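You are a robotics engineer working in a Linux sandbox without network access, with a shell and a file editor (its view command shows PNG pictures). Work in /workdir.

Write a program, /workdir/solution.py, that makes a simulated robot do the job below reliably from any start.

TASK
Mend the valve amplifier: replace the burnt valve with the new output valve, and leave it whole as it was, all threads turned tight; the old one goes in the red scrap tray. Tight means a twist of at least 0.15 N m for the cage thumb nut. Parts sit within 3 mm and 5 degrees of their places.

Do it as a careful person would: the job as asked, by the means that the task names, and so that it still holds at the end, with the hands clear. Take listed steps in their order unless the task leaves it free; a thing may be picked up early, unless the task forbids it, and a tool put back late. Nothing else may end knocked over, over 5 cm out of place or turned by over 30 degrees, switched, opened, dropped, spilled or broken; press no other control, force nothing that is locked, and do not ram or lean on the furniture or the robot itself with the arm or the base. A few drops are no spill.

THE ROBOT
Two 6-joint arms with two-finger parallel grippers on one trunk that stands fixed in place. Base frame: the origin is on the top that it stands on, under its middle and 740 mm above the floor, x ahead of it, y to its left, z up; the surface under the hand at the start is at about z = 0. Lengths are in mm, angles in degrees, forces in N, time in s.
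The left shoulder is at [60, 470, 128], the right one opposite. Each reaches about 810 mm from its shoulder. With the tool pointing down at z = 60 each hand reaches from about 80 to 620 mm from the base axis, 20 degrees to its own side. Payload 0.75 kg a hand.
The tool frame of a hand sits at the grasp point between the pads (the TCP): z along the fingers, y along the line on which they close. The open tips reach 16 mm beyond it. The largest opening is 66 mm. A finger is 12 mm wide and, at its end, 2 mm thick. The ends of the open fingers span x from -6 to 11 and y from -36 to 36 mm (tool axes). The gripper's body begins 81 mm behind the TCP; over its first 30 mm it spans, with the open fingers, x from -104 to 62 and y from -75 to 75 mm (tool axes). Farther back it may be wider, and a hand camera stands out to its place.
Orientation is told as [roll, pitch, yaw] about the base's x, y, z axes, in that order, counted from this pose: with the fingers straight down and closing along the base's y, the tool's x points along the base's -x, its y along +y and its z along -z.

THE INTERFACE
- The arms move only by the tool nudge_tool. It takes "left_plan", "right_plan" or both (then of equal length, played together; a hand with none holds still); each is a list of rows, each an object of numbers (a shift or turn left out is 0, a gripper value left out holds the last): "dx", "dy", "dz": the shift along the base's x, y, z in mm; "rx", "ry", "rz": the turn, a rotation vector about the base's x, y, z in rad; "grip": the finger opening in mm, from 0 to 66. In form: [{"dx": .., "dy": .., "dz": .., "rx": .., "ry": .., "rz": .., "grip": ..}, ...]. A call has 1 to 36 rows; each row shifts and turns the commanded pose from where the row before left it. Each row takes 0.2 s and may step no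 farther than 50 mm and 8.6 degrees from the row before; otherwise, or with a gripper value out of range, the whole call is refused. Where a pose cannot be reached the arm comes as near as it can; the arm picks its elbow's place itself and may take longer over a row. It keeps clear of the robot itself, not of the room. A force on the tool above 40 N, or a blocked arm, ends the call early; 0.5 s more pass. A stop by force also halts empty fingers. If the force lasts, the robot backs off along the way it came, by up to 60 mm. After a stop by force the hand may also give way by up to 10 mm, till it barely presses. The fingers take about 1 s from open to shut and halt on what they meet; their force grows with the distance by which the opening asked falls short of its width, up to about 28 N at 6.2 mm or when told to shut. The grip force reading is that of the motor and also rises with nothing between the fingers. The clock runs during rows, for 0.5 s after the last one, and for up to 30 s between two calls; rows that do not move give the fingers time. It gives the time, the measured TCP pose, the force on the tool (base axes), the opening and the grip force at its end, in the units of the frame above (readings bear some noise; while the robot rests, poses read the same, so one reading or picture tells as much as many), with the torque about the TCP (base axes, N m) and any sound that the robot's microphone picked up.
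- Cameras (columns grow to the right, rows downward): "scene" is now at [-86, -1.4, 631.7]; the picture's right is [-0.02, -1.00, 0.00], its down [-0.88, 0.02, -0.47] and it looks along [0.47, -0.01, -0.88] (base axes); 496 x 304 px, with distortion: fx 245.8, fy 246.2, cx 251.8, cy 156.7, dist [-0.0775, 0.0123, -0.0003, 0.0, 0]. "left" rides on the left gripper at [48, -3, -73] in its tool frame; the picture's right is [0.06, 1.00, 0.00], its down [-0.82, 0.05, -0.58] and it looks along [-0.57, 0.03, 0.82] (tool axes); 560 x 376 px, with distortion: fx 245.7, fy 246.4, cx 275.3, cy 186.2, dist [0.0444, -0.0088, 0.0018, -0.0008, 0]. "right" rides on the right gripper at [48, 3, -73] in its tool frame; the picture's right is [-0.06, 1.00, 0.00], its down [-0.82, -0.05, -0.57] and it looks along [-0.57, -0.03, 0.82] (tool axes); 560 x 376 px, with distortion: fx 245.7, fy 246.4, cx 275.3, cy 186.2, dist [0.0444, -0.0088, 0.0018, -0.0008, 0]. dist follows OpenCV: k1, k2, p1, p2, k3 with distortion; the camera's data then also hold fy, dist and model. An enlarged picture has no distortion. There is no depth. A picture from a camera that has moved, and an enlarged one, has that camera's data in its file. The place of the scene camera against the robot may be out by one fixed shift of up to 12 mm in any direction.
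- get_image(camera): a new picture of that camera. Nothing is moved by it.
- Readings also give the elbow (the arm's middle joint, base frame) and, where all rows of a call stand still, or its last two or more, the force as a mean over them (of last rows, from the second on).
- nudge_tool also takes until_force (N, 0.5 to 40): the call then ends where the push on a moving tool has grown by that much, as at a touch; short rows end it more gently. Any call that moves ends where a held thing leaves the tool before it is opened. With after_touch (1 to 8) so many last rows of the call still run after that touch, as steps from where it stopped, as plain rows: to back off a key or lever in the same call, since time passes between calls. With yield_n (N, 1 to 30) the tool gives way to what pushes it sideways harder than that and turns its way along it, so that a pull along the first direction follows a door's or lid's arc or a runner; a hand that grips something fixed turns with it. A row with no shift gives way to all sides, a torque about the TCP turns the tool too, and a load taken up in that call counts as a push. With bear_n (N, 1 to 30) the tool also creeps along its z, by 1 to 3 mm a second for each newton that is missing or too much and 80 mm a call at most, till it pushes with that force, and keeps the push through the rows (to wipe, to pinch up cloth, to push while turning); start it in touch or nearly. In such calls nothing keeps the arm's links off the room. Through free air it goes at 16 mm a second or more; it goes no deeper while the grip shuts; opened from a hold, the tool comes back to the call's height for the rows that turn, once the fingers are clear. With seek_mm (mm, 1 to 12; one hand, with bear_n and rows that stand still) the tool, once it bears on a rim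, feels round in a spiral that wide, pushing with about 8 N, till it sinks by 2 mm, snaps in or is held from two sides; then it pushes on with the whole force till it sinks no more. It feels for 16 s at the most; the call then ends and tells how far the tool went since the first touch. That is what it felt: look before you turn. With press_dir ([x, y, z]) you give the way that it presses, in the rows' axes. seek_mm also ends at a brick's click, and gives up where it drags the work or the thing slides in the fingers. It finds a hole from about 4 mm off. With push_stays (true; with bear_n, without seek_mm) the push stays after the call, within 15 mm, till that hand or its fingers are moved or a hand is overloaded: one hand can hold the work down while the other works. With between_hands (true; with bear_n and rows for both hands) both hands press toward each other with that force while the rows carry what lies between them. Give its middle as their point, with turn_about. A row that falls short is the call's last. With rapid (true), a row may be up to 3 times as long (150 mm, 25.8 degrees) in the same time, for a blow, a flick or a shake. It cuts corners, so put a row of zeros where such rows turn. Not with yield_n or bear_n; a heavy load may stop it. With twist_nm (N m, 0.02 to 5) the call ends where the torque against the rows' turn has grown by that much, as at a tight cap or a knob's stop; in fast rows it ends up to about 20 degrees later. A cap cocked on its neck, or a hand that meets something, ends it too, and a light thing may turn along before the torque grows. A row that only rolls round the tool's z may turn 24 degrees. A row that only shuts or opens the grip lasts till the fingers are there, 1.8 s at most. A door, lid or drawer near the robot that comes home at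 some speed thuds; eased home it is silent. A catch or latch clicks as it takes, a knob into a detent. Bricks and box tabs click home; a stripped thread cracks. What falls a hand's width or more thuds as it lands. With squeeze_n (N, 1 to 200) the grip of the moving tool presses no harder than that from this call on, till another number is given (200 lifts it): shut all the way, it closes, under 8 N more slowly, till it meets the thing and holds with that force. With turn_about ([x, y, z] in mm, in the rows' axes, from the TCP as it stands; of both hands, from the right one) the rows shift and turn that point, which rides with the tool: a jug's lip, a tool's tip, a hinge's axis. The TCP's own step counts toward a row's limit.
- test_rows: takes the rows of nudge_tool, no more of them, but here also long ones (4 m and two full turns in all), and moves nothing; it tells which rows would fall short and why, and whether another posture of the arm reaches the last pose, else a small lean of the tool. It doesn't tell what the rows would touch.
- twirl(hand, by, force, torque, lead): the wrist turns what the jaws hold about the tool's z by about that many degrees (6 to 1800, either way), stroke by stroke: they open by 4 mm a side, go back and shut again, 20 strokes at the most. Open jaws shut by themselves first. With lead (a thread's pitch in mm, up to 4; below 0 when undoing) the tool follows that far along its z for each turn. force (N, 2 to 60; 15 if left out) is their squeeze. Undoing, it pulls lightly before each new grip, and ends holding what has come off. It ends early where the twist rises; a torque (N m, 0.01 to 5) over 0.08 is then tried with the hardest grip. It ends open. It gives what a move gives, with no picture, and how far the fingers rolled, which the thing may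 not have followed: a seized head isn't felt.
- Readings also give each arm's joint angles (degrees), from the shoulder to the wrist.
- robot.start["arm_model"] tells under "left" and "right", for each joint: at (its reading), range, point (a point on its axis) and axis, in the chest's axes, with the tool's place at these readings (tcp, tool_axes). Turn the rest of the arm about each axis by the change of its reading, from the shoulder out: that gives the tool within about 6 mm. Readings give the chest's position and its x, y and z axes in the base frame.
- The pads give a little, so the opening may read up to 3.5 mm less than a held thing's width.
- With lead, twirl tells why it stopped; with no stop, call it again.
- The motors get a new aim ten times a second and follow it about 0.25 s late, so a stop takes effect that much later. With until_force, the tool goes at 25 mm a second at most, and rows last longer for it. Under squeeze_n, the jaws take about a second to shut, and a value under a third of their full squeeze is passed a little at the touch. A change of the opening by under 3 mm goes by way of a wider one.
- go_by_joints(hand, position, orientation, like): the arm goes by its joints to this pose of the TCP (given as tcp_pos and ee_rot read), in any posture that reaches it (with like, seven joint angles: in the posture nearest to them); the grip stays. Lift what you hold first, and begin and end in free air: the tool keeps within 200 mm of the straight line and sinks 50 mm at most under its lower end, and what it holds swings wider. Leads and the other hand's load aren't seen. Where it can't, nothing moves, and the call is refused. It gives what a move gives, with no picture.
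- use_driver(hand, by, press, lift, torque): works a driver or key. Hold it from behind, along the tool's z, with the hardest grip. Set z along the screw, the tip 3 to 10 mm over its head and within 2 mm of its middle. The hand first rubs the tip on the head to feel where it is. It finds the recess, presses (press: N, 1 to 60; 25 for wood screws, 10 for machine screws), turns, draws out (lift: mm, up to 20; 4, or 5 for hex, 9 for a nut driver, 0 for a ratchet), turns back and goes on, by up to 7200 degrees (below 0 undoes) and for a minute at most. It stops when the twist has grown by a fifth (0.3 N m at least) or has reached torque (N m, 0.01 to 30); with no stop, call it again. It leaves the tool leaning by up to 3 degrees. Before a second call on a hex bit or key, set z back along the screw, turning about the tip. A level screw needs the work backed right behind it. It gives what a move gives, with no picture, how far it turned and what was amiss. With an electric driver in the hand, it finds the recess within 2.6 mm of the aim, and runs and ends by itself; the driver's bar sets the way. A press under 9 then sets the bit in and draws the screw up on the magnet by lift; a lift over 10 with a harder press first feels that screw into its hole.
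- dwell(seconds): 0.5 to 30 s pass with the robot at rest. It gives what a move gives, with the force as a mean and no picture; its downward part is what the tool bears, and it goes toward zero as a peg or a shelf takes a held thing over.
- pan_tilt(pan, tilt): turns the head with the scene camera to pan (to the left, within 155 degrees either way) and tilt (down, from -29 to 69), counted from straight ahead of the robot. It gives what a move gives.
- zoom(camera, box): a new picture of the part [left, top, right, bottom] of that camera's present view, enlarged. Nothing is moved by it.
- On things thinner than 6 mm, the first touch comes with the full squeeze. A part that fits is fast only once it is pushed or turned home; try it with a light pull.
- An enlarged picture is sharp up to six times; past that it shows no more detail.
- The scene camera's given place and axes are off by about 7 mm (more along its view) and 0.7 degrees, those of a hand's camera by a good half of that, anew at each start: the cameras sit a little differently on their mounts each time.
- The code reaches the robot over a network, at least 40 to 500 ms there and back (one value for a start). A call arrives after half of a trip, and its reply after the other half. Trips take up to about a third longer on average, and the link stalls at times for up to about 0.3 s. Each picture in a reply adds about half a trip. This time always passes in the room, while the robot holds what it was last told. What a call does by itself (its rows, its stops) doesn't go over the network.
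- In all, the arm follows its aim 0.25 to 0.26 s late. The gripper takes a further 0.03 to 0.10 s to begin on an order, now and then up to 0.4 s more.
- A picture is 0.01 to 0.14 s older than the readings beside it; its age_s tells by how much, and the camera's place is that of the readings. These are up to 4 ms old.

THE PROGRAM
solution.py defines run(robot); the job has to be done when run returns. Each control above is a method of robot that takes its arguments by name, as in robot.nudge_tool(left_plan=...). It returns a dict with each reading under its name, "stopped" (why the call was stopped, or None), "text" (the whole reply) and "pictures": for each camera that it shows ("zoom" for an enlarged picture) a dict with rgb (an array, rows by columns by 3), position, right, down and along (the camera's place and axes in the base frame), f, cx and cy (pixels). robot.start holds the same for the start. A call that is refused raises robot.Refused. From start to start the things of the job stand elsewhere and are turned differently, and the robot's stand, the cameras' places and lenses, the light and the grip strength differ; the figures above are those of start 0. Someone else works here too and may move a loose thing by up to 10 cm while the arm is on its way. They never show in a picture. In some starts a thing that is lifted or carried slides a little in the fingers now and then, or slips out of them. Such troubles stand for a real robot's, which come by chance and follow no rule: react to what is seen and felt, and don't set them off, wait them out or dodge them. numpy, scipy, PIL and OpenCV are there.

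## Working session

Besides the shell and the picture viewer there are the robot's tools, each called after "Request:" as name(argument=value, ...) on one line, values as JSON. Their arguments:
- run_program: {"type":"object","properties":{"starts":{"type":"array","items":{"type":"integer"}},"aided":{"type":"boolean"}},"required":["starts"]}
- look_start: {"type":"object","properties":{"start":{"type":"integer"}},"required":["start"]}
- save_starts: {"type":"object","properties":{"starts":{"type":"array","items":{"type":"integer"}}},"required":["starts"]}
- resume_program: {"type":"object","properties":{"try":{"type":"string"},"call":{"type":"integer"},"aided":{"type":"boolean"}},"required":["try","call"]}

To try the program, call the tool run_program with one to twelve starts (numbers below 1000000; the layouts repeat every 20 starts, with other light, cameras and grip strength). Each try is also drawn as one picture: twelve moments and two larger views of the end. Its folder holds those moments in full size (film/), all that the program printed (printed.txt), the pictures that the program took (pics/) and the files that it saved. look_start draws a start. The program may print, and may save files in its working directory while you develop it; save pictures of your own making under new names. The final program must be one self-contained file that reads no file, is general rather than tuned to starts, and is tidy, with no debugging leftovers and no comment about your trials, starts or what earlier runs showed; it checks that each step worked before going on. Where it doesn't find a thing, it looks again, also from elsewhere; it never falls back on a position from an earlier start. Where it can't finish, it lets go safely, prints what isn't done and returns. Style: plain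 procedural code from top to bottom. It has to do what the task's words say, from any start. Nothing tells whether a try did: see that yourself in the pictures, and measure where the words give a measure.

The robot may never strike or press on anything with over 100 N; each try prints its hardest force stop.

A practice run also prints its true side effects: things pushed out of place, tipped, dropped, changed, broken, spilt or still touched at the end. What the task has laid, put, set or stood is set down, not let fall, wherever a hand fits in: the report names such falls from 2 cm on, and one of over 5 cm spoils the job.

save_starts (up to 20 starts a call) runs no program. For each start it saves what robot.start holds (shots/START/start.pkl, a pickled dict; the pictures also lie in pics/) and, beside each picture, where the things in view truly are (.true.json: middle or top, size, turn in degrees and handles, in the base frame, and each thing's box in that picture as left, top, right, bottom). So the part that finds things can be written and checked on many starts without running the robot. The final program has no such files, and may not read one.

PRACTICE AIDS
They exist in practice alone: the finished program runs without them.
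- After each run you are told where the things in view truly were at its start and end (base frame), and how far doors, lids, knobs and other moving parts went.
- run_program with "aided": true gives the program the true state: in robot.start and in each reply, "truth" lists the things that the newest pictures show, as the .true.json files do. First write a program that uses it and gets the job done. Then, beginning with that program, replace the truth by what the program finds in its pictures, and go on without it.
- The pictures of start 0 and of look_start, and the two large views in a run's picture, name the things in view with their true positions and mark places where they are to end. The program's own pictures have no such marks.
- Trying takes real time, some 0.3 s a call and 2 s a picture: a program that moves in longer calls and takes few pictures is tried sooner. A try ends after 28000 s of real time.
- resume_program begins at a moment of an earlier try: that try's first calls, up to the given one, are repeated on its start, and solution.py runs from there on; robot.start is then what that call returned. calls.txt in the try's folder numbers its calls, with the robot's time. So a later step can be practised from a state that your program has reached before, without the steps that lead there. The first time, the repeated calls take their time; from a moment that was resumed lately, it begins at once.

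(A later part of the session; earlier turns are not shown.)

```bash
cd /workdir; cat dev/p2_arm.py dev/p3_move.py
```

```text
# ---------------------------------------------------------------- the arms, and where their hands truly are

# The errors of an arm: joint offsets, the shift and turn of its foot and of its tool, and what is left locally.
ERROR_SIZES = np.r_[np.array([1.5, 1.5, 1.5, 3.5, 3, 3]) * DEG, [10] * 3, [1 * DEG] * 3, [1] * 3, [.3 * DEG] * 3,
                    [1] * 3, [.25 * DEG] * 3]
POSE_WEIGHTS = np.array([1, 1, 1, 150, 150, 150])


def chain(hand, q):
    """For rows of joint angles (rad): the axes and points of the six joints, and the tool's pose as it is read."""
    arm, q = S[hand]['model'], np.atleast_2d(q)
    T, axes, points = np.tile(np.eye(4), (len(q), 1, 1)), [], []
    for axis, point, angle in zip(arm['axis'], arm['point'], (q - arm['at']).T):
        axes.append(T[:, :3, :3] @ axis)
        points.append(T[:, :3, :3] @ point + T[:, :3, 3])
        K, joint = np.cross(np.eye(3), axis), np.tile(np.eye(4), (len(q), 1, 1))
        joint[:, :3, :3] += np.sin(angle)[:, None, None] * K + (1 - np.cos(angle))[:, None, None] * (K @ K)
        joint[:, :3, 3] = point - joint[:, :3, :3] @ point
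        T = T @ joint
    return np.stack(axes, 1), np.stack(points, 1), T @ arm['tool']


def reading(hand, q):
    return chain(hand, q)[2][0]


def true_chain(hand, q):
    """The same as chain, with the arm's errors as they are known, in the amplifier's frame."""
    errors = S[hand]['errors']
    axes, points, T = chain(hand, q + errors[:6])
    foot = shifted(np.eye(4), errors[6:12], S[hand]['model']['point'][0])
    T = foot @ T @ frame(errors[12:15], turn(errors[15:18]))
    T[:, :3, 3] += errors[18:21]
    T[:, :3, :3] = turn(errors[21:24]) @ T[:, :3, :3]
    foot = inv(S['amp']) @ foot
    return axes @ foot[:3, :3].T, put(foot, points), inv(S['amp']) @ T


def tool(hand):
    """The best guess at the true pose of the tool, in the amplifier's frame."""
    return true_chain(hand, S[hand]['q'])[2][0]


def solve(hand, T, q, model=true_chain):
    """The joint angles near q at which the tool is at T, or None."""
    for _ in range(40):
        axes, points, now = (part[0] for part in model(hand, q))
        miss = between(now, T) * POSE_WEIGHTS
        if np.linalg.norm(miss) < 0.02:
            return q
        J = np.vstack([np.cross(axes, now[:3, 3] - points).T, axes.T]) * POSE_WEIGHTS[:, None]
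        q = q + np.linalg.solve(J.T @ J + 20 * np.eye(6), J.T @ miss) / max(1, np.linalg.norm(miss) / 80)
    return None


def note_reading(hand, T):
    rough = np.array(S['now'][hand + '_joint angles'])[JOINTS] * DEG
    q = solve(hand, T, rough, chain)
    S[hand]['q'] = rough if q is None or np.abs(q - rough).max() > 0.1 else q


def call(name, **arguments):
    reply = getattr(S['robot'], name)(**arguments)
    sounds = ' '.join(row for row in reply['text'].splitlines() if row.startswith('heard'))
    S['valves_out'] += sounds.count('pop') - sounds.count('snap')
    if 'left_tcp_pos' in reply:
        before, S['now'] = S.get('now'), reply
        for hand in SIDE:
            if not before or any(before[hand + key] != reply[hand + key] for key in ('_tcp_pos', '_ee_rot')):
                R = Rot.from_euler('xyz', reply[hand + '_ee_rot'], degrees=True).as_matrix() @ FINGERS_DOWN
                note_reading(hand, frame(reply[hand + '_tcp_pos'] + S[hand]['bias'], R))
    return reply


def gap(hand):
    return S['now'][hand + '_finger_gap']


def nominal_mount(hand):
    s = SIDE[hand]
    axes = [[0.0599 * s, 0.9982, 0], [-0.8168, 0.049 * s, -0.575], [-0.574, 0.0344 * s, 0.8182]]
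    return frame((47.7, -2.9 * s, -73.9), Rot.from_matrix(np.array(axes).T).as_matrix())


def look(hand):
    """A picture of a hand's camera, placed in the tool's frame."""
    H = S[hand]
    view = make_view(call('get_image', camera=hand)['pictures'][hand])
    read = view['T'] @ inv(nominal_mount(hand))
    note_reading(hand, read)
    H['bias'] = H['bias'] + 0.4 * np.clip(read[:3, 3] - S['now'][hand + '_tcp_pos'] - H['bias'], -1, 1)
    view['T'] = H['mount']
    for s in (1, -1):
        hide(view, (FINGER_HULL + [0, gap(hand) / 2, 0]) * [1, s, 1])
    other = inv(tool(hand)) @ tool(OTHER[hand])
    if np.linalg.norm(other[:3, 3]) < 350:
        for box in BODY_BOXES + ((-20, 20, -45, 45, -81, 16),):
            hide(view, put(other, corners(box)))
    return view


def placed(view, T):
    return dict(view, T=T @ view['T'])


def calibrate_camera(hand):
    """Finds the camera's place on the hand from the outline of the open fingers. Tells whether it matched."""
    view, E, mount = look(hand), finger_shape(gap(hand)), nominal_mount(hand)
    view.update(T=mount, hidden=np.zeros_like(view['hidden']))
    steps = lattice(span(10, .5), span(10, .5), span(12, 1.5), 0, 0, 0)
    best = max((fit([view], lambda eye: E, np.eye(4), spread(4, .3), mount[:3, 3], (4, 3, 2, 2), x) for _, x in
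                best_steps(view, lambda eye: E, np.eye(4), steps, mount[:3, 3], (2, 2, 4, 1, 1, 1), 6)),
               key=lambda f: f['score'])
    S[hand]['mount'] = inv(best['T']) @ mount
    dbg('mount', hand, best['score'], best['x'][:3], best['x'][3:] / DEG)
    return best['score'] > 0.75


def error_effects(hand):
    """How each error of the arm shifts and turns its tool, in the amplifier's frame."""
    axes, points, T = (part[0] for part in true_chain(hand, S[hand]['q']))
    tcp, base = T[:3, 3], np.kron(np.eye(2), S['amp'][:3, :3].T)
    lever = np.block([[np.eye(3), np.cross(np.eye(3), tcp - points[0]).T], [np.zeros((3, 3)), np.eye(3)]])
    return np.hstack([np.vstack([np.cross(axes, tcp - points).T, axes.T]), lever @ base,
                      np.kron(np.eye(2), T[:3, :3]), base])


def take_bearing(hand, view, wide=False):
    """Learns the arm's errors from the amplifier's edges in a picture of its camera. Tells whether they matched."""
    H, view = S[hand], dict(view)
    if H['held']:
        hide(view, put(H['hold'], kind(H['held'])['hull']), 8)
    way = between(H['last_bearing'], reading(hand, H['q']))
    keep = np.exp(-0.002 - np.linalg.norm(way[:3]) / 150 - np.linalg.norm(way[3:]) / 2)
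    fade = np.r_[np.ones(18), np.full(6, keep)]
    H['errors'], H['last_bearing'] = H['errors'] * fade, reading(hand, H['q'])
    H['cov'] = H['cov'] * np.outer(fade, fade) + np.diag((1 - fade ** 2) * ERROR_SIZES ** 2)
    J = error_effects(hand)
    T, cov = tool(hand), J @ H['cov'] @ J.T
    views, tcp, eye = [placed(view, T)], T[:3, 3], put(T, H['mount'][:3, 3])
    fits = [fit(views, amp_shape, np.eye(4), cov, tcp, reaches) for reaches in ((3, 2, 2), (8, 5, 3, 2, 2))]
    if max(f['score'] for f in fits) < 0.6 and fits[0]['count'] > 60 or wide:
        turns, maps, starts = lattice(0, 0, 0, *[span(9, 1) * DEG] * 3), edge_maps(view), []
        for offset in ((0, 0, 0), (9, 9, 0), (9, -9, 0), (-9, 9, 0), (-9, -9, 0)):
            steps = best_steps(views[0], amp_shape, frame(offset), turns, eye, .045, 2, maps)
            starts += [between(frame(tcp), shifted(frame(tcp + offset), x, eye)) for _, x in steps]
        fits += [fit(views, amp_shape, np.eye(4), cov, tcp, x=x) for x in starts]
    best = max(fits, key=lambda f: f['score'] - 0.01 * min(np.linalg.norm(f['x'][:3]), 10))
    good = best['score'] > 0.4 + 0.01 * min(np.linalg.norm(best['x'][:3]), 10) and best['count'] > 40
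    if good:
        gain = H['cov'] @ J.T @ np.linalg.inv(cov)
        for _ in range(2):
            H['errors'] = H['errors'] + gain @ between(tool(hand), inv(best['T']) @ T)
        H['cov'] = H['cov'] - gain @ (cov - np.linalg.inv(np.linalg.inv(cov) + best['info'])) @ gain.T
    dbg_fit('bearing ' + hand, views, amp_shape, best)
    return good


def begin(robot):
    S.clear()
    S.update(robot=robot, amp=np.eye(4), scene_fix=np.eye(4), clutter=None, lost=set(), misses=[], valves_out=0,
             at={name: T for name, T in SEATS.items() if name != 'new valve'})
    chest = np.array(robot.start['chest position'])
    for hand in SIDE:
        told = robot.start['arm_model'][hand]
        end = frame(told['tcp'] + chest, Rot.from_matrix(np.array(told['tool_axes']).T).as_matrix())
        axis, point = np.array(told['axis'])[JOINTS], np.array(told['point'])[JOINTS] + chest
        axis[5], point[5] = end[:3, 2] * np.sign(end[:3, 2] @ axis[5]), put(end, (0, 0, -95))
        model = dict(axis=axis / np.linalg.norm(axis, axis=1)[:, None], point=point, tool=end,
                     at=np.array(told['at'])[JOINTS] * DEG)
        S[hand] = dict(model=model, errors=np.zeros(24), cov=np.diag(ERROR_SIZES ** 2), mount=nominal_mount(hand),
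                       bias=np.zeros(3), last_bearing=np.eye(4), sag=np.zeros(6), held=None, hold=None, aim=None,
                       adrift=False, nut_height=0., free_twists=[])
    call('dwell', seconds=0.5)
# ---------------------------------------------------------------- moving the soft arms

GIVE = 1 / np.array([43, 265, 227, 10, 37, 10.4])               # of each joint, in rad for a N m
FRICTION = np.array([.26, .45, .42, .1, .1, .3]) * DEG          # how far a joint trails its aim
ARM_WEIGHT = np.array([0, 9, 9, 0, 0, 0])                       # what the motors leave uncarried, in N at the tool
TOO_FINE = np.array([.02, .06, .08, .1, .1, .15]) * DEG         # turns that are not worth trying
MOST_SAG = 2.5 * DEG
ROLL = np.eye(6)[5]


def aims_for(hand, Q, way=0., push=0.):
    """What to command for the joints to stop at Q, having turned that way, while the tool pushes down."""
    axes, points, T = chain(hand, Q)
    lever = np.cross(axes, T[:, None, :3, 3] - points)[..., 2] / 1000
    load = kind(S[hand]['held'])['weight'] if S[hand]['held'] else 0
    return Q + S[hand]['sag'] + FRICTION * way + GIVE * lever * (ARM_WEIGHT + load - push)


def rows_of(hand, plan):
    """Rows for a plan, which is a list of (joint angles, opening or None), each with the aim that it leads to."""
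    rows, last = [], S[hand]['aim']
    for aim, opening in plan:
        step = between(*chain(hand, [last, aim])[2])
        most = 23.5 if np.array_equal(aim[:5], last[:5]) else 8.2
        n = int(1 + max(np.linalg.norm(step[:3]) / 47, np.linalg.norm(step[3:]) / DEG / most))
        aims = [last + (aim - last) * k / n for k in range(n)] + [aim]
        poses = chain(hand, aims)[2]
        for k in range(n):
            row = dict(zip(('dx', 'dy', 'dz', 'rx', 'ry', 'rz'), between(poses[k], poses[k + 1]).round(7).tolist()))
            rows.append((row if opening is None else dict(row, grip=float(opening)), aims[k + 1]))
        last = aim
    return rows


def play(plans, **options):
    """Plays the plans of one hand or of both, and checks that nothing was hit or lost."""
    rows = {hand: rows_of(hand, plan) for hand, plan in plans.items()}
    n = max(map(len, rows.values()))
    for k in range(0, n, 36):
        parts = {hand: (r + [({'dx': 0.}, r[-1][1])] * (n - len(r)))[k:k + 36] for hand, r in rows.items()}
        reply = call('nudge_tool', **{h + '_plan': [row for row, _ in part] for h, part in parts.items()}, **options)
        trouble = reply['stopped'] or 'out of reach' in reply['text'] and 'a pose is out of reach'
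        for hand in SIDE:
            if trouble and (hand in plans or hand + ' hand' in trouble):
                S[hand].update(aim=aims_for(hand, S[hand]['q'])[0], adrift=True)
            elif hand in plans:
                S[hand]['aim'] = parts[hand][-1][1]
        for hand in plans:
            name = S[hand]['held']
            if name and gap(hand) < 0.6 * kind(name)['width']:
                S['at'][name], S[hand]['held'] = tool(hand) @ S[hand]['hold'], None
                S['lost'].add(name)
                raise Missed(f'the {name} slipped out of the fingers')
        if trouble:
            raise Missed(trouble)
    return reply


def aim_anew(hand, q):
    """Sends the arm to the joint angles q outright. Rows only add to the last aim, which a stop leaves in doubt."""
    S[hand].update(sag=np.zeros(6), adrift=False)
    aim = aims_for(hand, q)[0]
    T = reading(hand, aim)
    call('go_by_joints', hand=hand, position=T[:3, 3].tolist(), like=np.insert(aim / DEG, 2, 0).tolist(),
         orientation=Rot.from_matrix(T[:3, :3] @ FINGERS_DOWN).as_euler('xyz', degrees=True).tolist())
    S[hand]['aim'] = aim


def set_grip(hand, opening, **options):
    return play({hand: [(S[hand]['aim'], opening)]}, **options)


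def relax(hand, push=0.):
    """Takes the aim back to where the arm is, so that it no longer presses on what it touches."""
    play({hand: [(aims_for(hand, S[hand]['q'], push=push)[0], None)]})


def follow(hand, Q, opening=None, push=None):
    """Goes through the joint angles Q, a row for each. Without a push the way is free, and the arm's sag is learnt."""
    H = S[hand]
    way = np.clip(np.diff(np.vstack([H['q'], Q]), axis=0) / TOO_FINE * 2, -1, 1) * (abs(Q - H['q']) > TOO_FINE).any(0)
    aims = aims_for(hand, Q, way, (push or 0) * np.linspace(0, 1, len(Q) + 1)[1:, None])
    play({hand: [(aim, opening) for aim in aims] + [(aims[-1], None)]})
    if push is None:
        gain = np.array([.35, .5, .3, .2, .15, .2]) * abs(way[-1])
        H['sag'] = np.clip(H['sag'] + gain * np.clip(Q[-1] - H['q'], -.5 * DEG, .5 * DEG), -MOST_SAG, MOST_SAG)


def move(hand, T, pace=8., opening=None, push=None):
    """Moves the tool straight to T, by so many mm a row."""
    start, Q = tool(hand), [S[hand]['q']]
    step = between(start, T)
    n = int(1 + max(np.linalg.norm(step[:3]) / pace, np.linalg.norm(step[3:]) / DEG / 4))
    for k in range(1, n + 1):
        Q.append(solve(hand, shifted(start, step * k / n), Q[-1]))
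        if Q[-1] is None:
            raise Missed(f'the {hand} hand cannot reach')
    follow(hand, np.array(Q[1:]), opening, push)


def stray(hand, T):
    """How far the fingertips, or the tips of what they hold, are from their places for T. Height counts little."""
    H = S[hand]
    P = put(H['hold'], kind(H['held'])['tips']) if H['held'] else [(0, 20, 10), (0, -20, 10)]
    return np.linalg.norm((put(tool(hand), P) - put(T, P)) * [1, 1, 0.2], axis=1).max()


def settle(hand, T, within=0.6, tries=6):
    """Brings the tool to T exactly."""
    for _ in range(tries):
        if stray(hand, T) < within:
            break
        move(hand, T)
    dbg('settled', hand, _, stray(hand, T), between(tool(hand), T) * [1, 1, 1, 57, 57, 57])


def touch_down(hand, T, heights):
    """Lowers the tool to these heights over T in turn, till it is held up. Tells how far above T it is."""
    for height in heights:
        move(hand, raised(T, height), 2, push=0)
        if tool(hand)[2, 3] - T[2, 3] - height > 5:
            break
    dbg('touched', hand, height, between(tool(hand), T) * [1, 1, 1, 57, 57, 57], S['now'][hand + '_force'])
    return tool(hand)[2, 3] - T[2, 3]


# ---------------------------------------------------------------- keeping clear of things

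BODY_BOXES = ((-30, 30, -75, 75, -111, -81), (-104, -30, -25, 25, -140, -81), (36, 62, -21, 21, -120, -60),
              (-32, 32, -32, 32, -230, -111))
EASY_RANGE = np.array([(-170, 170), (-100, 66), (33, 152), (-70, 70), (25, 120), (-163, 163)]) * DEG
FULL_RANGE = np.array([(-174, 174), (-103, 69), (18, 160), (-80, 80), (15, 125), (-173, 173)]) * DEG
BODY_POINTS = np.vstack([lattice(*[np.linspace(a, b, 2 + (b - a) // 32) for a, b in zip(box[0::2], box[1::2])])
                         for box in BODY_BOXES])
FINGER_POINTS = np.vstack([FINGER_HULL] + [line(FINGER_HULL[a], FINGER_HULL[b], 4)[:, :3]
                                           for a, b in ((1, 3), (0, 7), (2, 4), (2, 6), (4, 5), (1, 6))])


def obstacles(hand, ignore):
    """Rows of (pose, box, rounding): the amplifier, the robot's trunk and shoulders, the other hand, loose things."""
    amp, base = np.eye(4), inv(S['amp'])
    found = [(amp, box, 0) for box in AMP_BOXES + (KNOBS,)]
    found += [(amp, (0, 0, y, y, DECK, 128), 16) for y in (-VALVE_Y, VALVE_Y)]
    found += [(amp, (0, 0, y, y, DECK, 63), 3) for y in (-STUD_Y, STUD_Y)]
    found += [(base, (0, 0, 0, 0, 0, 30), 55), (base, (-12, 12, -12, 12, 0, 95), 27),
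              (base @ frame((10, 0, 0), turn((0, -0.2, 0))), (0, 0, 0, 0, 0, 700), 29)]
    found += [(base, (20, 60, y, y, -100, 60), 95) for y in (-470, 470)]
    found += [(tool(OTHER[hand]), box, 0) for box in BODY_BOXES + ((-20, 20, -45, 45, -81, 16),)]
    for name, T in S['at'].items():
        if name not in ignore and name not in S['lost']:
            found += [(T, box, kind(name)['rounding']) for box in kind(name)['boxes']]
    return found


def room(P, blocks):
    """How far each of the points P is from the nearest obstacle, or from what else stands on the table."""
    nearest = clutter_distance(P)
    for T, box, rounding in blocks:
        Q = put(inv(T), P)
        d = np.maximum(np.array(box[0::2]) - Q, Q - np.array(box[1::2]))
        nearest = np.minimum(nearest, np.linalg.norm(np.maximum(d, 0), axis=-1) + np.minimum(d.max(-1), 0) - rounding)
    return nearest


def clearance(hand, Q, opening, ignore=(), carried=np.zeros((0, 3)), floor=0.):
    """For rows of joint angles: the least room round the gripper, the forearm and the carried points."""
    _, joints, T = true_chain(hand, Q)
    finger, blocks = FINGER_POINTS + [0, opening / 2, 0], obstacles(hand, ignore)
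    P = np.vstack([finger, finger * [1, -1, 1], BODY_POINTS, carried]) @ T[:, :3, :3].transpose(0, 2, 1)
    forearm = joints[:, 4, None] + np.linspace(0, 1, 8)[:, None] * (joints[:, 2] - joints[:, 4])[:, None]
    P += T[:, None, :3, 3]
    return np.min([room(P, blocks).min(1), P[..., 2].min(1) - floor, room(forearm, blocks).min(1) - 40], 0)


def posture(hand, T, limits=EASY_RANGE):
    """Joint angles within the limits that bring the tool to T; or None."""
    arm, q = S[hand]['model'], np.array([0, 15, 75, 0, 90, 0]) * DEG
    out, was = put(S['amp'] @ T, (0, 0, -200)) - arm['point'][1], reading(hand, q)[:3, 3] - arm['point'][1]
    if not 230 < np.linalg.norm(out) < 615:
        return None
    q[0] = arm['axis'][0, 2] * wrap((np.arctan2(out[1], out[0]) - np.arctan2(was[1], was[0])) / DEG) * DEG
    axes, _, now = (part[0] for part in true_chain(hand, q))
    q[5] = np.arctan2(axes[5] @ np.cross(now[:3, 1], T[:3, 1]), now[:3, 1] @ T[:3, 1])
    q = solve(hand, T, q)
    if q is None:
        return None
    q[5] = wrap(q[5] / DEG) * DEG
    return q if (np.clip(q, *limits.T) == q).all() else None


def fits_at(hand, poses, opening, ignore=(), margin=4.):
    """Whether the hand reaches all these poses and has that much room there. Only the table may be nearer."""
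    Q = []
    for T in poses:
        Q.append(posture(hand, T))
        if Q[-1] is None or abs(Q[-1][5] - Q[0][5]) > 2:
            return False
        if clearance(hand, Q[-1], opening, ignore, floor=1 - margin)[0] < margin:
            return False
    return True


def eased(hand, stops, pace):
    """Joint angles, row by row, that lead gently from stop to stop."""
    Q = []
    for a, b in zip(stops, stops[1:]):
        far = np.linalg.norm(between(*chain(hand, [a, b])[2])[:3])
        t = np.linspace(0, 1, int(2 + 1.5 * max(far / pace, np.abs(b - a).max() / DEG / 7)))[1:, None]
        Q.append(a + (b - a) * t * t * (3 - 2 * t))
    return np.vstack(Q)


def way_points(hand, goal, top):
    """Joint angles for places round the two ends of a way and round its middle, up to well over the height top."""
    found = []
    for q, wide in ((S[hand]['q'], 70), (goal, 70), ((S[hand]['q'] + goal) / 2, 140)):
        T = true_chain(hand, q)[2][0]
        heights = np.r_[np.arange(top - 60, T[2, 3], -60), top + np.array([0, 35, 80, 140])]
        found += [solve(hand, frame(T[:3, 3] * [1, 1, 0] + shift, T[:3, :3]), q)
                  for shift in lattice(span(wide, 70), span(wide, 70), heights)]
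    return [q for q in found if q is not None and (np.clip(q, *FULL_RANGE.T) == q).all()]


def clear_way(hand, goal, opening, margin):
    """The stops of a short way to the joint angles goal that keeps that margin, but for its tight ends; or None."""
    H = S[hand]
    carried = put(H['hold'], kind(H['held'])['hull']) if H['held'] else np.zeros((0, 3))
    stops = np.array([H['q'], goal])
    ends, at_ends = true_chain(hand, stops)[2][:, :3, 3], clearance(hand, stops, opening, carried=carried)

    def is_clear(Q):
        far = np.linalg.norm(true_chain(hand, Q)[2][:, None, :3, 3] - ends, axis=2)
        return clearance(hand, Q, opening, carried=carried) > np.minimum((at_ends + 0.2 * far).min(1) - 2, margin)

    if not is_clear(eased(hand, stops, 18)).all():
        more = np.array(way_points(hand, goal, ends[:, 2].max()) + [goal])
        stops = np.vstack([stops, more[is_clear(more)]])
    places = np.c_[true_chain(hand, stops)[2][:, :3, 3], 60 * stops]
    cost, checked = 30 + np.linalg.norm(places[:, None] - places, axis=2), set()
    for _ in range(1500):
        onward, way = dijkstra(cost, indices=1, return_predecessors=True)[1], [0]
        if onward[0] < 0:
            break
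        while way[-1] != 1:
            way.append(onward[way[-1]])
        for a, b in zip(way, way[1:]):
            if (a, b) not in checked and not is_clear(eased(hand, stops[[a, b]], 18)).all():
                cost[a, b] = cost[b, a] = np.inf
                break
            checked.add((a, b))
        else:
            dbg('travel', hand, _, places[way[1:], :3].round().tolist(), 'ends', at_ends, margin)
            return stops[way]
    return None


def travel(hand, T, opening=None):
    """Goes to T by a short way that is clear."""
    goal = posture(hand, T, FULL_RANGE)
    if goal is None:
        raise Missed(f'the {hand} hand cannot reach')
    for margin in (14, 3):
        stops = clear_way(hand, goal, max(gap(hand), opening or 0), margin)
        if stops is not None:
            follow(hand, eased(hand, stops, 20 if S[hand]['held'] else 32), opening)
            if S[hand]['adrift']:
                aim_anew(hand, goal)
            return
    raise Missed(f'the {hand} hand finds no clear way')
```

```bash
cd /workdir; cat dev/p4_see.py
```

```text
# ---------------------------------------------------------------- finding things

CELL = 4.
TABLE = lattice(np.arange(-440, 300, CELL), span(700, CELL), 0).reshape(185, -1, 3)
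AMP_HULLS = [corners(box) for box in AMP_BOXES + (KNOBS,)]
AMP_HULLS += [KINDS['valve']['hull'] + (0, y, 57) for y in (-VALVE_Y, VALVE_Y)]


def scene_view():
    """A picture of the scene camera, placed in the amplifier's frame."""
    return placed(make_view(call('get_image', camera='scene')['pictures']['scene']), S['scene_fix'])


def enlarged(view, point, radius, hand=None):
    """A new picture of the part of the view that lies within the radius of the point."""
    size = np.array(view['hidden'].shape[::-1])
    half = size / size[1] * min(view['f'][1] * radius / np.linalg.norm(point - view['T'][:3, 3]), size[1] / 2)
    middle = np.clip(project(view, point), half, size - half)
    reply = call('zoom', camera=hand or 'scene', box=np.r_[middle - half, middle + half].tolist())
    return dict(make_view(reply['pictures']['zoom']), T=view['T'])


def spot_amp():
    """Sets the amplifier's frame from the scene camera. Tells whether the amplifier is there."""
    view, T0 = scene_view(), inv(S['amp']) @ frame((250, 0, 0))
    doubt = spread(10, (1, 1, 4))
    steps = lattice(span(196, 7), span(280, 7), 0, 0, 0, span(24, 6) * DEG)
    for _, x in best_steps(view, amp_shape, T0, steps, T0[:3, 3], (20, 20, 1, 1, 1, .3), 4):
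        T = fit([view], amp_shape, shifted(T0, x), doubt, reaches=(3, 2, 2))['T']
        close = enlarged(view, put(T, (50, 0, 70)), 125)
        found = fit([close], amp_shape, T, doubt)
        dbg_fit('amp', [close], amp_shape, found)
        if found['score'] > 0.5:
            level = frame(found['T'][:3, 3] * [1, 1, 0], turn(UP * yaw_of(found['T']) * DEG))
            dbg('amp moved by', level[:3, 3], yaw_of(level))
            S['amp'], S['scene_fix'] = S['amp'] @ level, inv(found['T']) @ S['scene_fix']
            S['at'] = {name: T if mounted(name) else inv(level) @ T for name, T in S['at'].items()}
            for hand in SIDE:
                S[hand]['cov'][6:12, 6:12] += spread(1.5, 0.15)
            return True
    return False


def find_amp():
    for pan, tilt in ((0, 62), (0, 56), (18, 62), (-18, 62)):
        call('pan_tilt', pan=pan, tilt=tilt)
        if spot_amp():
            return
    raise Missed('the amplifier is not to be seen')


def tints(view):
    """Maps of the picture's colours. The table's own colour is the commonest one round the amplifier."""
    rgb = cv2.GaussianBlur(view['rgb'].astype(np.float32), (0, 0), 0.7) + 8
    r, g, b = np.moveaxis(rgb, 2, 0)
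    hue = np.dstack([np.log(r / g), np.log(b / g), np.log(g)])
    uv = project(view, lattice(np.arange(-180, 120, 12), span(420, 12), 0))
    seen = in_sight(view, uv)
    off = hue - np.median(sample(hue, uv[seen] if seen.any() else uv), 0)
    table = (np.hypot(off[..., 0], off[..., 1]) < 0.13) & (off[..., 2] > -0.9) & (off[..., 2] < 0.6)
    red, glare = (r > 2 * g) & (r > 2 * b) & (g < 1.3 * b), (r > 245) & (g > 215) & (g > b + 30)
    return dict(table=table, tray=red, nut=(g > 1.55 * b) & (r > g) & (r < 1.65 * g) | glare, valve=~(table | red),
                dark=~red & (off[..., 2] < -0.6), cage=~red * np.clip(-2 * off.dot([1 / 3, 1 / 3, 1]) - 0.2, 0, 1))


def disc(cells):
    return cv2.getStructuringElement(cv2.MORPH_ELLIPSE, (cells, cells))


def from_shoulders(P, hands=SIDE):
    """How far the points are from the nearest of the arms' upright axes."""
    base = put(S['amp'], P)
    return np.min([np.linalg.norm((base - S[hand]['model']['point'][0])[..., :2], axis=-1) for hand in hands], 0)


def from_above(view, image, z):
    """The image as a map of the level z, and where that map is known."""
    uv = project(view, TABLE + z * UP)
    known = in_sight(view, uv)
    return sample(image.astype(np.float32), uv) * known, known


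def robot_hulls():
    """Points round the robot's trunk, its shoulders and its upper arms."""
    hulls = [put(inv(S['amp']), hoops((62, 0), (30, 150)))]
    for hand, s in SIDE.items():
        shoulder, elbow = true_chain(hand, S[hand]['q'])[1][0, 1:3]
        hulls += [put(inv(S['amp']), P + (60, 470 * s, 0)) for P in
                  (hoops((115, 0), (70, 110)), corners((-250, 0, -55, 55, 0, 40)))]
        hulls.append(np.vstack([joint + corners((-45, 45) * 3) for joint in (shoulder, elbow)]))
    return hulls


def without_known(view, but=(), more=AMP_HULLS):
    view = dict(view)
    for P in [put(T, kind(name)['hull']) for name, T in S['at'].items() if name not in S['lost'].union(but)] + more:
        hide(view, P, 3)
    return view


def map_table(view):
    """Notes how far each place on the table is from things that have no model here, and from the table's edge.
    Whatever stands farther back than the amplifier, like its leaflet, is taken to be tall."""
    free = from_above(view, tints(view)['table'] | without_known(view)['hidden'], 0)[0] > 0.5
    free = cv2.morphologyEx(free.astype(np.uint8), cv2.MORPH_CLOSE, np.ones((3, 3)))
    behind_amp = from_above(view, without_known(view, S['at'])['hidden'], 0)[0] > 0.5
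    low = (free * ~behind_amp | (TABLE[..., 0] < 150)).astype(np.uint8)
    S['clutter'] = [cv2.distanceTransform(np.pad(free, 1), cv2.DIST_L2, 3)[1:-1, 1:-1] * CELL,
                    cv2.distanceTransform(low, cv2.DIST_L2, 3) * CELL]
    dbg_map(np.hstack(S['clutter']))


def clutter_distance(P):
    """How far the points are from the low things on the table, and from the tall ones, which lean back."""
    if S['clutter'] is None:
        return np.full(P.shape[:-1], 1e3)
    found = []
    for distance, slope, top in zip(S['clutter'], (0, 0.25), (25, 280)):
        cell = np.round((P[..., :2] - P[..., 2:] * [slope, 0] - TABLE[0, 0, :2]) / CELL).astype(int)
        cell = np.clip(cell, 0, np.array(TABLE.shape[:2]) - 1)
        found.append(np.maximum(distance[cell[..., 0], cell[..., 1]], P[..., 2] - top))
    return np.minimum(*found)


def related(name):
    """The thing, with what it may lie in or on, or hold."""
    under = ['tray'] * (name == 'burnt valve' or name in S['lost']) + ['cage'] * name.endswith('nut')
    return [name] + under + ['burnt valve'] * (name == 'tray')


def in_tray(point):
    return 'tray' in S['at'] and (np.abs(put(inv(S['at']['tray']), point)) < [45, 70, 40]).all()


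def spot_under(name, point):
    """The place under the point on which a thing would rest: a stud, the deck, the tray's floor or the table."""
    if -36 < point[0] < 132 and abs(point[1]) < 150 and point[2] > DECK:
        on_stud = name.endswith('nut') and np.hypot(point[0], abs(point[1]) - STUD_Y) < 9
        return np.r_[point[:2], DECK + 8 * on_stud]
    return np.r_[point[:2], 4 * (name != 'tray' and in_tray(point * [1, 1, 0]))]


def likely_spots(view, name):
    """Places on the table and on the amplifier's deck where the colours suggest the thing, the likeliest first."""
    size, cue = np.ptp(kind(name)['hull'], axis=0).mean() / CELL, name.split()[-1]
    colours, base, spots, robot = tints(view), put(S['amp'], TABLE), [], robot_hulls()
    round_about = cv2.GaussianBlur(from_above(view, colours['table'], 0)[0], (0, 0), 1.3 * size)
    possible = (from_shoulders(TABLE) > 130) & (np.hypot(base[..., 0], base[..., 1]) > 55) & (base[..., 0] > -85)
    possible &= round_about > 0.1
    on_deck = (TABLE[..., 0] > -36) & (TABLE[..., 0] < 132) & (np.abs(TABLE[..., 1]) < 150)
    was, roam = (S['at'][name][:2, 3], 300 if name in S['lost'] else 150) if name in S['at'] else ((-80, 0), 500)
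    near = np.exp(-((TABLE[..., :2] - was) ** 2).sum(2) / roam ** 2)
    for level, allowed in ((0, possible & ~on_deck & (TABLE[..., 0] < 230)), (DECK, on_deck)):
        image = colours['dark' if level and cue == 'valve' else cue]
        seen = from_above(without_known(view, related(name), AMP_HULLS[bool(level):] + robot * (cue == 'cage')), image,
                          level + 0.7 * middle_of(name)[2])[0]
        if cue == 'valve':
            seen = seen * (cv2.dilate(cv2.morphologyEx(seen, cv2.MORPH_OPEN, disc(12)), disc(5)) < 0.5)
        if cue == 'tray':
            seen = cv2.morphologyEx(seen, cv2.MORPH_CLOSE, disc(15))
        merit = cv2.GaussianBlur(seen, (0, 0), size / 3) - 1.5 * cv2.GaussianBlur(seen, (0, 0), size)
        merit = merit * (merit > 0.06) * allowed
        for _ in range(10):
            best = np.unravel_index(merit.argmax(), merit.shape)
            if merit[best] > 0:
                spots.append((merit[best] * near[best], spot_under(name, TABLE[best] + (level + 1) * UP)))
            merit[np.linalg.norm(TABLE - TABLE[best], axis=2) < max(45, 3 * size)] = 0
    return [spot for _, spot in sorted(spots, key=lambda s: -s[0])]


def lying(name, spot, R):
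    """Pose of a thing that is turned by R and rests on a level surface, with its middle over the spot."""
    return frame(spot - (R @ middle_of(name)) * [1, 1, 0] - (kind(name)['hull'] @ R[2]).min() * UP, R)


def resting(name, spot, tilt=0., azimuth=0.):
    return lying(name, spot, turn(UP * azimuth * DEG) @ turn((0, tilt * DEG, 0)))


def tilt_of(T):
    return np.degrees(np.arccos(np.clip(T[2, 2], -1, 1)))


def lean_of(T):
    return 180 - tilt_of(T)


def doubt_for(name, T, mm, degrees):
    """A spread of poses, in which a round thing keeps its turn about its own axis."""
    keep = np.eye(6)
    keep[3:, 3:] -= is_round(name) * np.outer(T[:3, 2], T[:3, 2])
    return keep @ spread(np.array(mm), degrees) @ keep


def looks_like(view, name, T):
    """Whether the colours at this pose are those of the thing."""
    middle = np.broadcast_to(middle_of(name), kind(name)['hull'].shape)
    uv = project(view, put(T, np.vstack([middle + k * (kind(name)['hull'] - middle) for k in (.3, .6, .8)])))
    uv = uv[in_sight(view, uv)]
    return len(uv) > 5 and sample(tints(view)[name.split()[-1]].astype(np.float32), uv).mean() > 0.3


def tumbled_poses(view, spot):
    """The poses near the spot, at any tilt, in which the cage's lid, rim and ears best match what is dark."""
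    def small(image):
        return cv2.GaussianBlur(cv2.resize(image, None, fx=1 / 3, fy=1 / 3, interpolation=cv2.INTER_AREA), (0, 0), 1)

    def match(place, R):
        T = lying('cage', place, R)
        uv, middle = project(view, put(T, CAGE_SOLIDS)), put(T, middle_of('cage'))
        corner, size = uv.min((0, 1)) - 20, np.ptp(uv, axis=(0, 1))[::-1].astype(int) + 40
        model = np.zeros(np.minimum(size, view['hidden'].shape), np.float32)
        for part, shade in zip((uv - corner).round().astype(np.int32), [0.6] + [1] * 8):
            cv2.fillConvexPoly(model, cv2.convexHull(part), shade)
        model = small(model) - cv2.GaussianBlur(small(model), (0, 0), 3.5)
        _, merit, _, at = cv2.minMaxLoc(cv2.matchTemplate(dark, model / (np.linalg.norm(model) + 1), cv2.TM_CCORR))
        pixels = project(view, middle + np.eye(3)[:2]) - project(view, middle)
        shift = np.linalg.lstsq(pixels.T, 3 * (np.array(at) - 30) - corner, rcond=None)[0]
        return merit * (np.linalg.norm(shift) < 130), place + np.r_[shift, 0], R

    hidden = without_known(view, ['cage'], AMP_HULLS[1:] + robot_hulls())['hidden']
    dark = np.pad(small(np.where(hidden, 0.3, tints(view)['cage']).astype(np.float32)), 30)
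    turns = Rot.from_euler('ZXY', lattice(range(-90, 90, 12), span(36, 12), range(-180, 180, 15)), degrees=True)
    found = [match(spot, R) for R in turns.as_matrix()]
    for n, step in ((30, 6), (10, 3), (5, 2)):
        found = [max((match(place, turn(v * DEG) @ R) for v in lattice(*[span(step, step)] * 3)), key=lambda f: f[0])
                 for _, place, R in sorted(found, key=lambda f: -f[0])[:n]]
    return [lying('cage', place, R) for _, place, R in found]


def recognise(view, name, spot, reach, fine):
    """The best fit of the thing, in any way that it can rest, within that reach of the spot."""
    def best_of(poses, reaches):
        return max((fit([view], shape, T, doubt_for(name, T, (4, 4, 1), (.4, .4, 8)), put(T, middle_of(name)), reaches)
                    for T in poses), key=lambda f: f['score'])

    shape, maps, fits = kind(name)['shape'], edge_maps(view), []
    for tilt in kind(name)['tilts']:
        turns = not is_round(name) or tilt % 180 > 0
        steps = lattice(span(reach, fine), span(reach, fine), 0, 0, 0, span(10 * turns, 10) * DEG)
        found = []
        for azimuth in range(-90, 270 if tilt else 90, 30) if turns else (0,):
            T = resting(name, spot, tilt, azimuth)
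            found += [(merit, shifted(T, x, spot)) for merit, x in best_steps(view, shape, T, steps, spot, 6, 2, maps)]
        best = best_of([T for _, T in sorted(found, key=lambda f: -f[0])[:3]], (8, 5, 3, 2, 2))
        if name == 'cage' and best['score'] < 0.78:
            propped = [lying(name, spot, turn((angle * DEG, 0, 0))) for angle in span(44, 4)]
            found = [(merit, shifted(T, x)) for T in propped for merit, x in
                     best_steps(view, shape, T, steps[steps[:, 5] == 0], spot, 6, 1, maps)]
            poses = [T for _, T in sorted(found, key=lambda f: -f[0])[:3]] + tumbled_poses(view, spot)
            poses += [frame(-far * view['T'][:3, 2]) @ best['T'] for far in (0, 12)]
            best = max((best_fit(view, name, T, spread(8, 5), put(T, middle_of(name)), [np.zeros(6)]) for T in poses),
                       key=lambda f: f['score'] * min(f['count'], 180))
        elif 0.3 < best['score'] < 0.55:
            best = best_of([frame(shift) @ best['T'] for shift in lattice(span(1, 1), span(1, 1), 0)], (3, 2, 2))
        fits.append(best)
    return max(fits, key=lambda f: f['count'] * (f['score'] - 0.4))


def search(view, name, hand=None):
    """Looks for the thing in the view: where it was, and wherever else it seems to be."""
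    size = np.linalg.norm(np.ptp(kind(name)['hull'], axis=0))
    tries, least, enough, fewest = (2, 0.55, 0.72, 120) if name == 'cage' else (6, 0.43, 0.5, 40)
    spots = likely_spots(view, name)[:tries] + [SEATS.get(name, np.eye(4))[:3, 3]] * (name in S['lost'])
    if name in S['at']:
        spots.insert(name in S['lost'], spot_under(name, put(S['at'][name], middle_of(name))))
    best = dict(score=0, T=None)
    for spot in spots:
        close = enlarged(view, spot + middle_of(name) / 2, 0.45 * size + 45, hand)
        rays = (lattice(*map(range, close['hidden'].shape))[:, ::-1] - close['c']) / close['f']
        uv = project(view, put(view['T'], np.c_[rays, np.ones(len(rays))]))
        close['hidden'] = ~in_sight(view, uv, -99).reshape(close['hidden'].shape)
        close = without_known(close, related(name), AMP_HULLS[-2:] + robot_hulls() * (name == 'cage'))
        found = recognise(close, name, spot, 14 + size / 5, 1.5 + size / 120)
        dbg_fit(f'{name} at {spot}', [close], kind(name)['shape'], found)
        if found['score'] > max(best['score'], least) and found['count'] > fewest:
            best = found if looks_like(close, name, found['T']) else best
        if best['score'] > enough:
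            break
    if best['T'] is not None:
        S['at'][name] = best['T']
        S['lost'].discard(name)
    return best['T'] is not None


def best_fit(view, name, T, doubt, pivot, starts):
    """The best fit of the thing from these steps off T. The cage also fits fairly well when it is off by a slot."""
    def best_of(steps):
        return max((fit([view], kind(name)['shape'], T, doubt, pivot, (6, 4, 3, 2, 2), x) for x in steps),
                   key=lambda f: f['score'])

    found = best_of(starts)
    while name == 'cage':
        slot = np.r_[SLOT_PITCH * found['T'][:3, 1], 0, 0, 0]
        other = best_of([found['x'] + slot, found['x'] - slot])
        if other['score'] < found['score'] + 0.02:
            break
        found = other
    return found


def sight(hand, view, name, reach=0.):
    """Tells whether the thing is before the hand, and corrects its pose if it lies loose."""
    T, shape, view = S['at'][name], kind(name)['shape'], placed(view, tool(hand))
    middle, starts, trust = put(T, middle_of(name)), [np.zeros(6)], kind(name)['trust']
    if reach:
        turns = span(0 if is_round(name) and tilt_of(T) < 20 else 4, 2) * DEG
        steps = lattice(span(reach, 1.5), span(reach, 1.5), span(4, 4) * trust, 0, 0, turns)
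        starts += [x for _, x in best_steps(view, shape, T, steps, middle, (5, 5, 20, 1, 1, 1), 3)]
    doubt = doubt_for(name, T, (8, 8, 3 * trust + lean_of(tool(hand)) / 25), (1, 1, 6))
    found = best_fit(view, name, T, doubt, middle, starts)
    dbg_fit('sight ' + name, [view], shape, found)
    if found['score'] < 0.38 or found['count'] < 20:
        return False
    if not mounted(name):
        S['at'][name] = found['T']
    return True


def check_hold(hand, view):
    """Measures how the held thing sits between the fingers. A nut that has slid down them looks shifted sideways."""
    H = S[hand]
    name, T = H['held'], H['hold']
    shape, pad, trust = kind(name)['shape'], np.array(kind(name)['pad'], float), kind(name)['trust']
    doubt = doubt_for(name, T, (3, 0.5, 4 * trust), (1, 8 * trust, 1))
    found = best_fit(view, name, T, doubt, pad, [np.zeros(6)])
    if found['score'] < 0.7:
        steps = lattice(span(9, 1), 0, np.arange(-6, 17, 1.5) * trust, 0, span(24, 2) * DEG * trust, 0)
        starts = [x for _, x in best_steps(view, shape, T, steps, pad, (3, 3, 4, 1, .1, 1), 4)]
        other = best_fit(view, name, T, doubt, pad, starts)
        found = other if other['score'] > found['score'] + 0.15 * (1 - trust) else found
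    dbg_fit('hold ' + name, [view], shape, found)
    if found['score'] > 0.35 + 0.1 * trust:
        H['hold'], ray = found['T'], (pad - view['T'][:3, 3]) * [1, 0, 1]
        if name.endswith('nut') and found['x'][0] > 2.2:
            H['hold'] = frame(-ray * found['x'][0] / ray[0]) @ found['T']


def find_stripe(view, T):
    """The pose T of a valve, turned about its axis so that it has its white stripe where the view shows it; or None."""
    a, eye = np.arange(360) * DEG, put(inv(T), view['T'][:3, 3])
    normal = np.c_[-np.cos(a), -np.sin(a), 0 * a]
    uv = project(view, put(T, 16.2 * normal[:, None] + np.linspace(19, 29, 6)[:, None] * UP))
    facing = (normal @ eye - 16.2 > 0.25 * (np.hypot(eye[0], eye[1]) - 16.2)) & in_sight(view, uv).all(1)
    bright = np.median(sample(view['rgb'].astype(np.float32).mean(2), uv), 1) + 10
    inner, before, after = (np.mean([np.roll(bright, k) for k in ks], 0)
                            for ks in (range(-6, 7), range(10, 16), range(-15, -9)))
    merit = np.where(facing, inner / np.maximum(before, after), 0)
    best = merit.argmax()
    dbg('stripe', best, merit[best], inner[best], facing.sum())
    if merit[best] < 1.6:
        return None
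    weight = np.maximum(np.roll(bright, 11 - best)[:23] - (before[best] + after[best] + inner[best]) / 3, 0)
    return T @ frame(R=turn(UP * (best + weight @ np.arange(-11, 12) / weight.sum()) * DEG))
```

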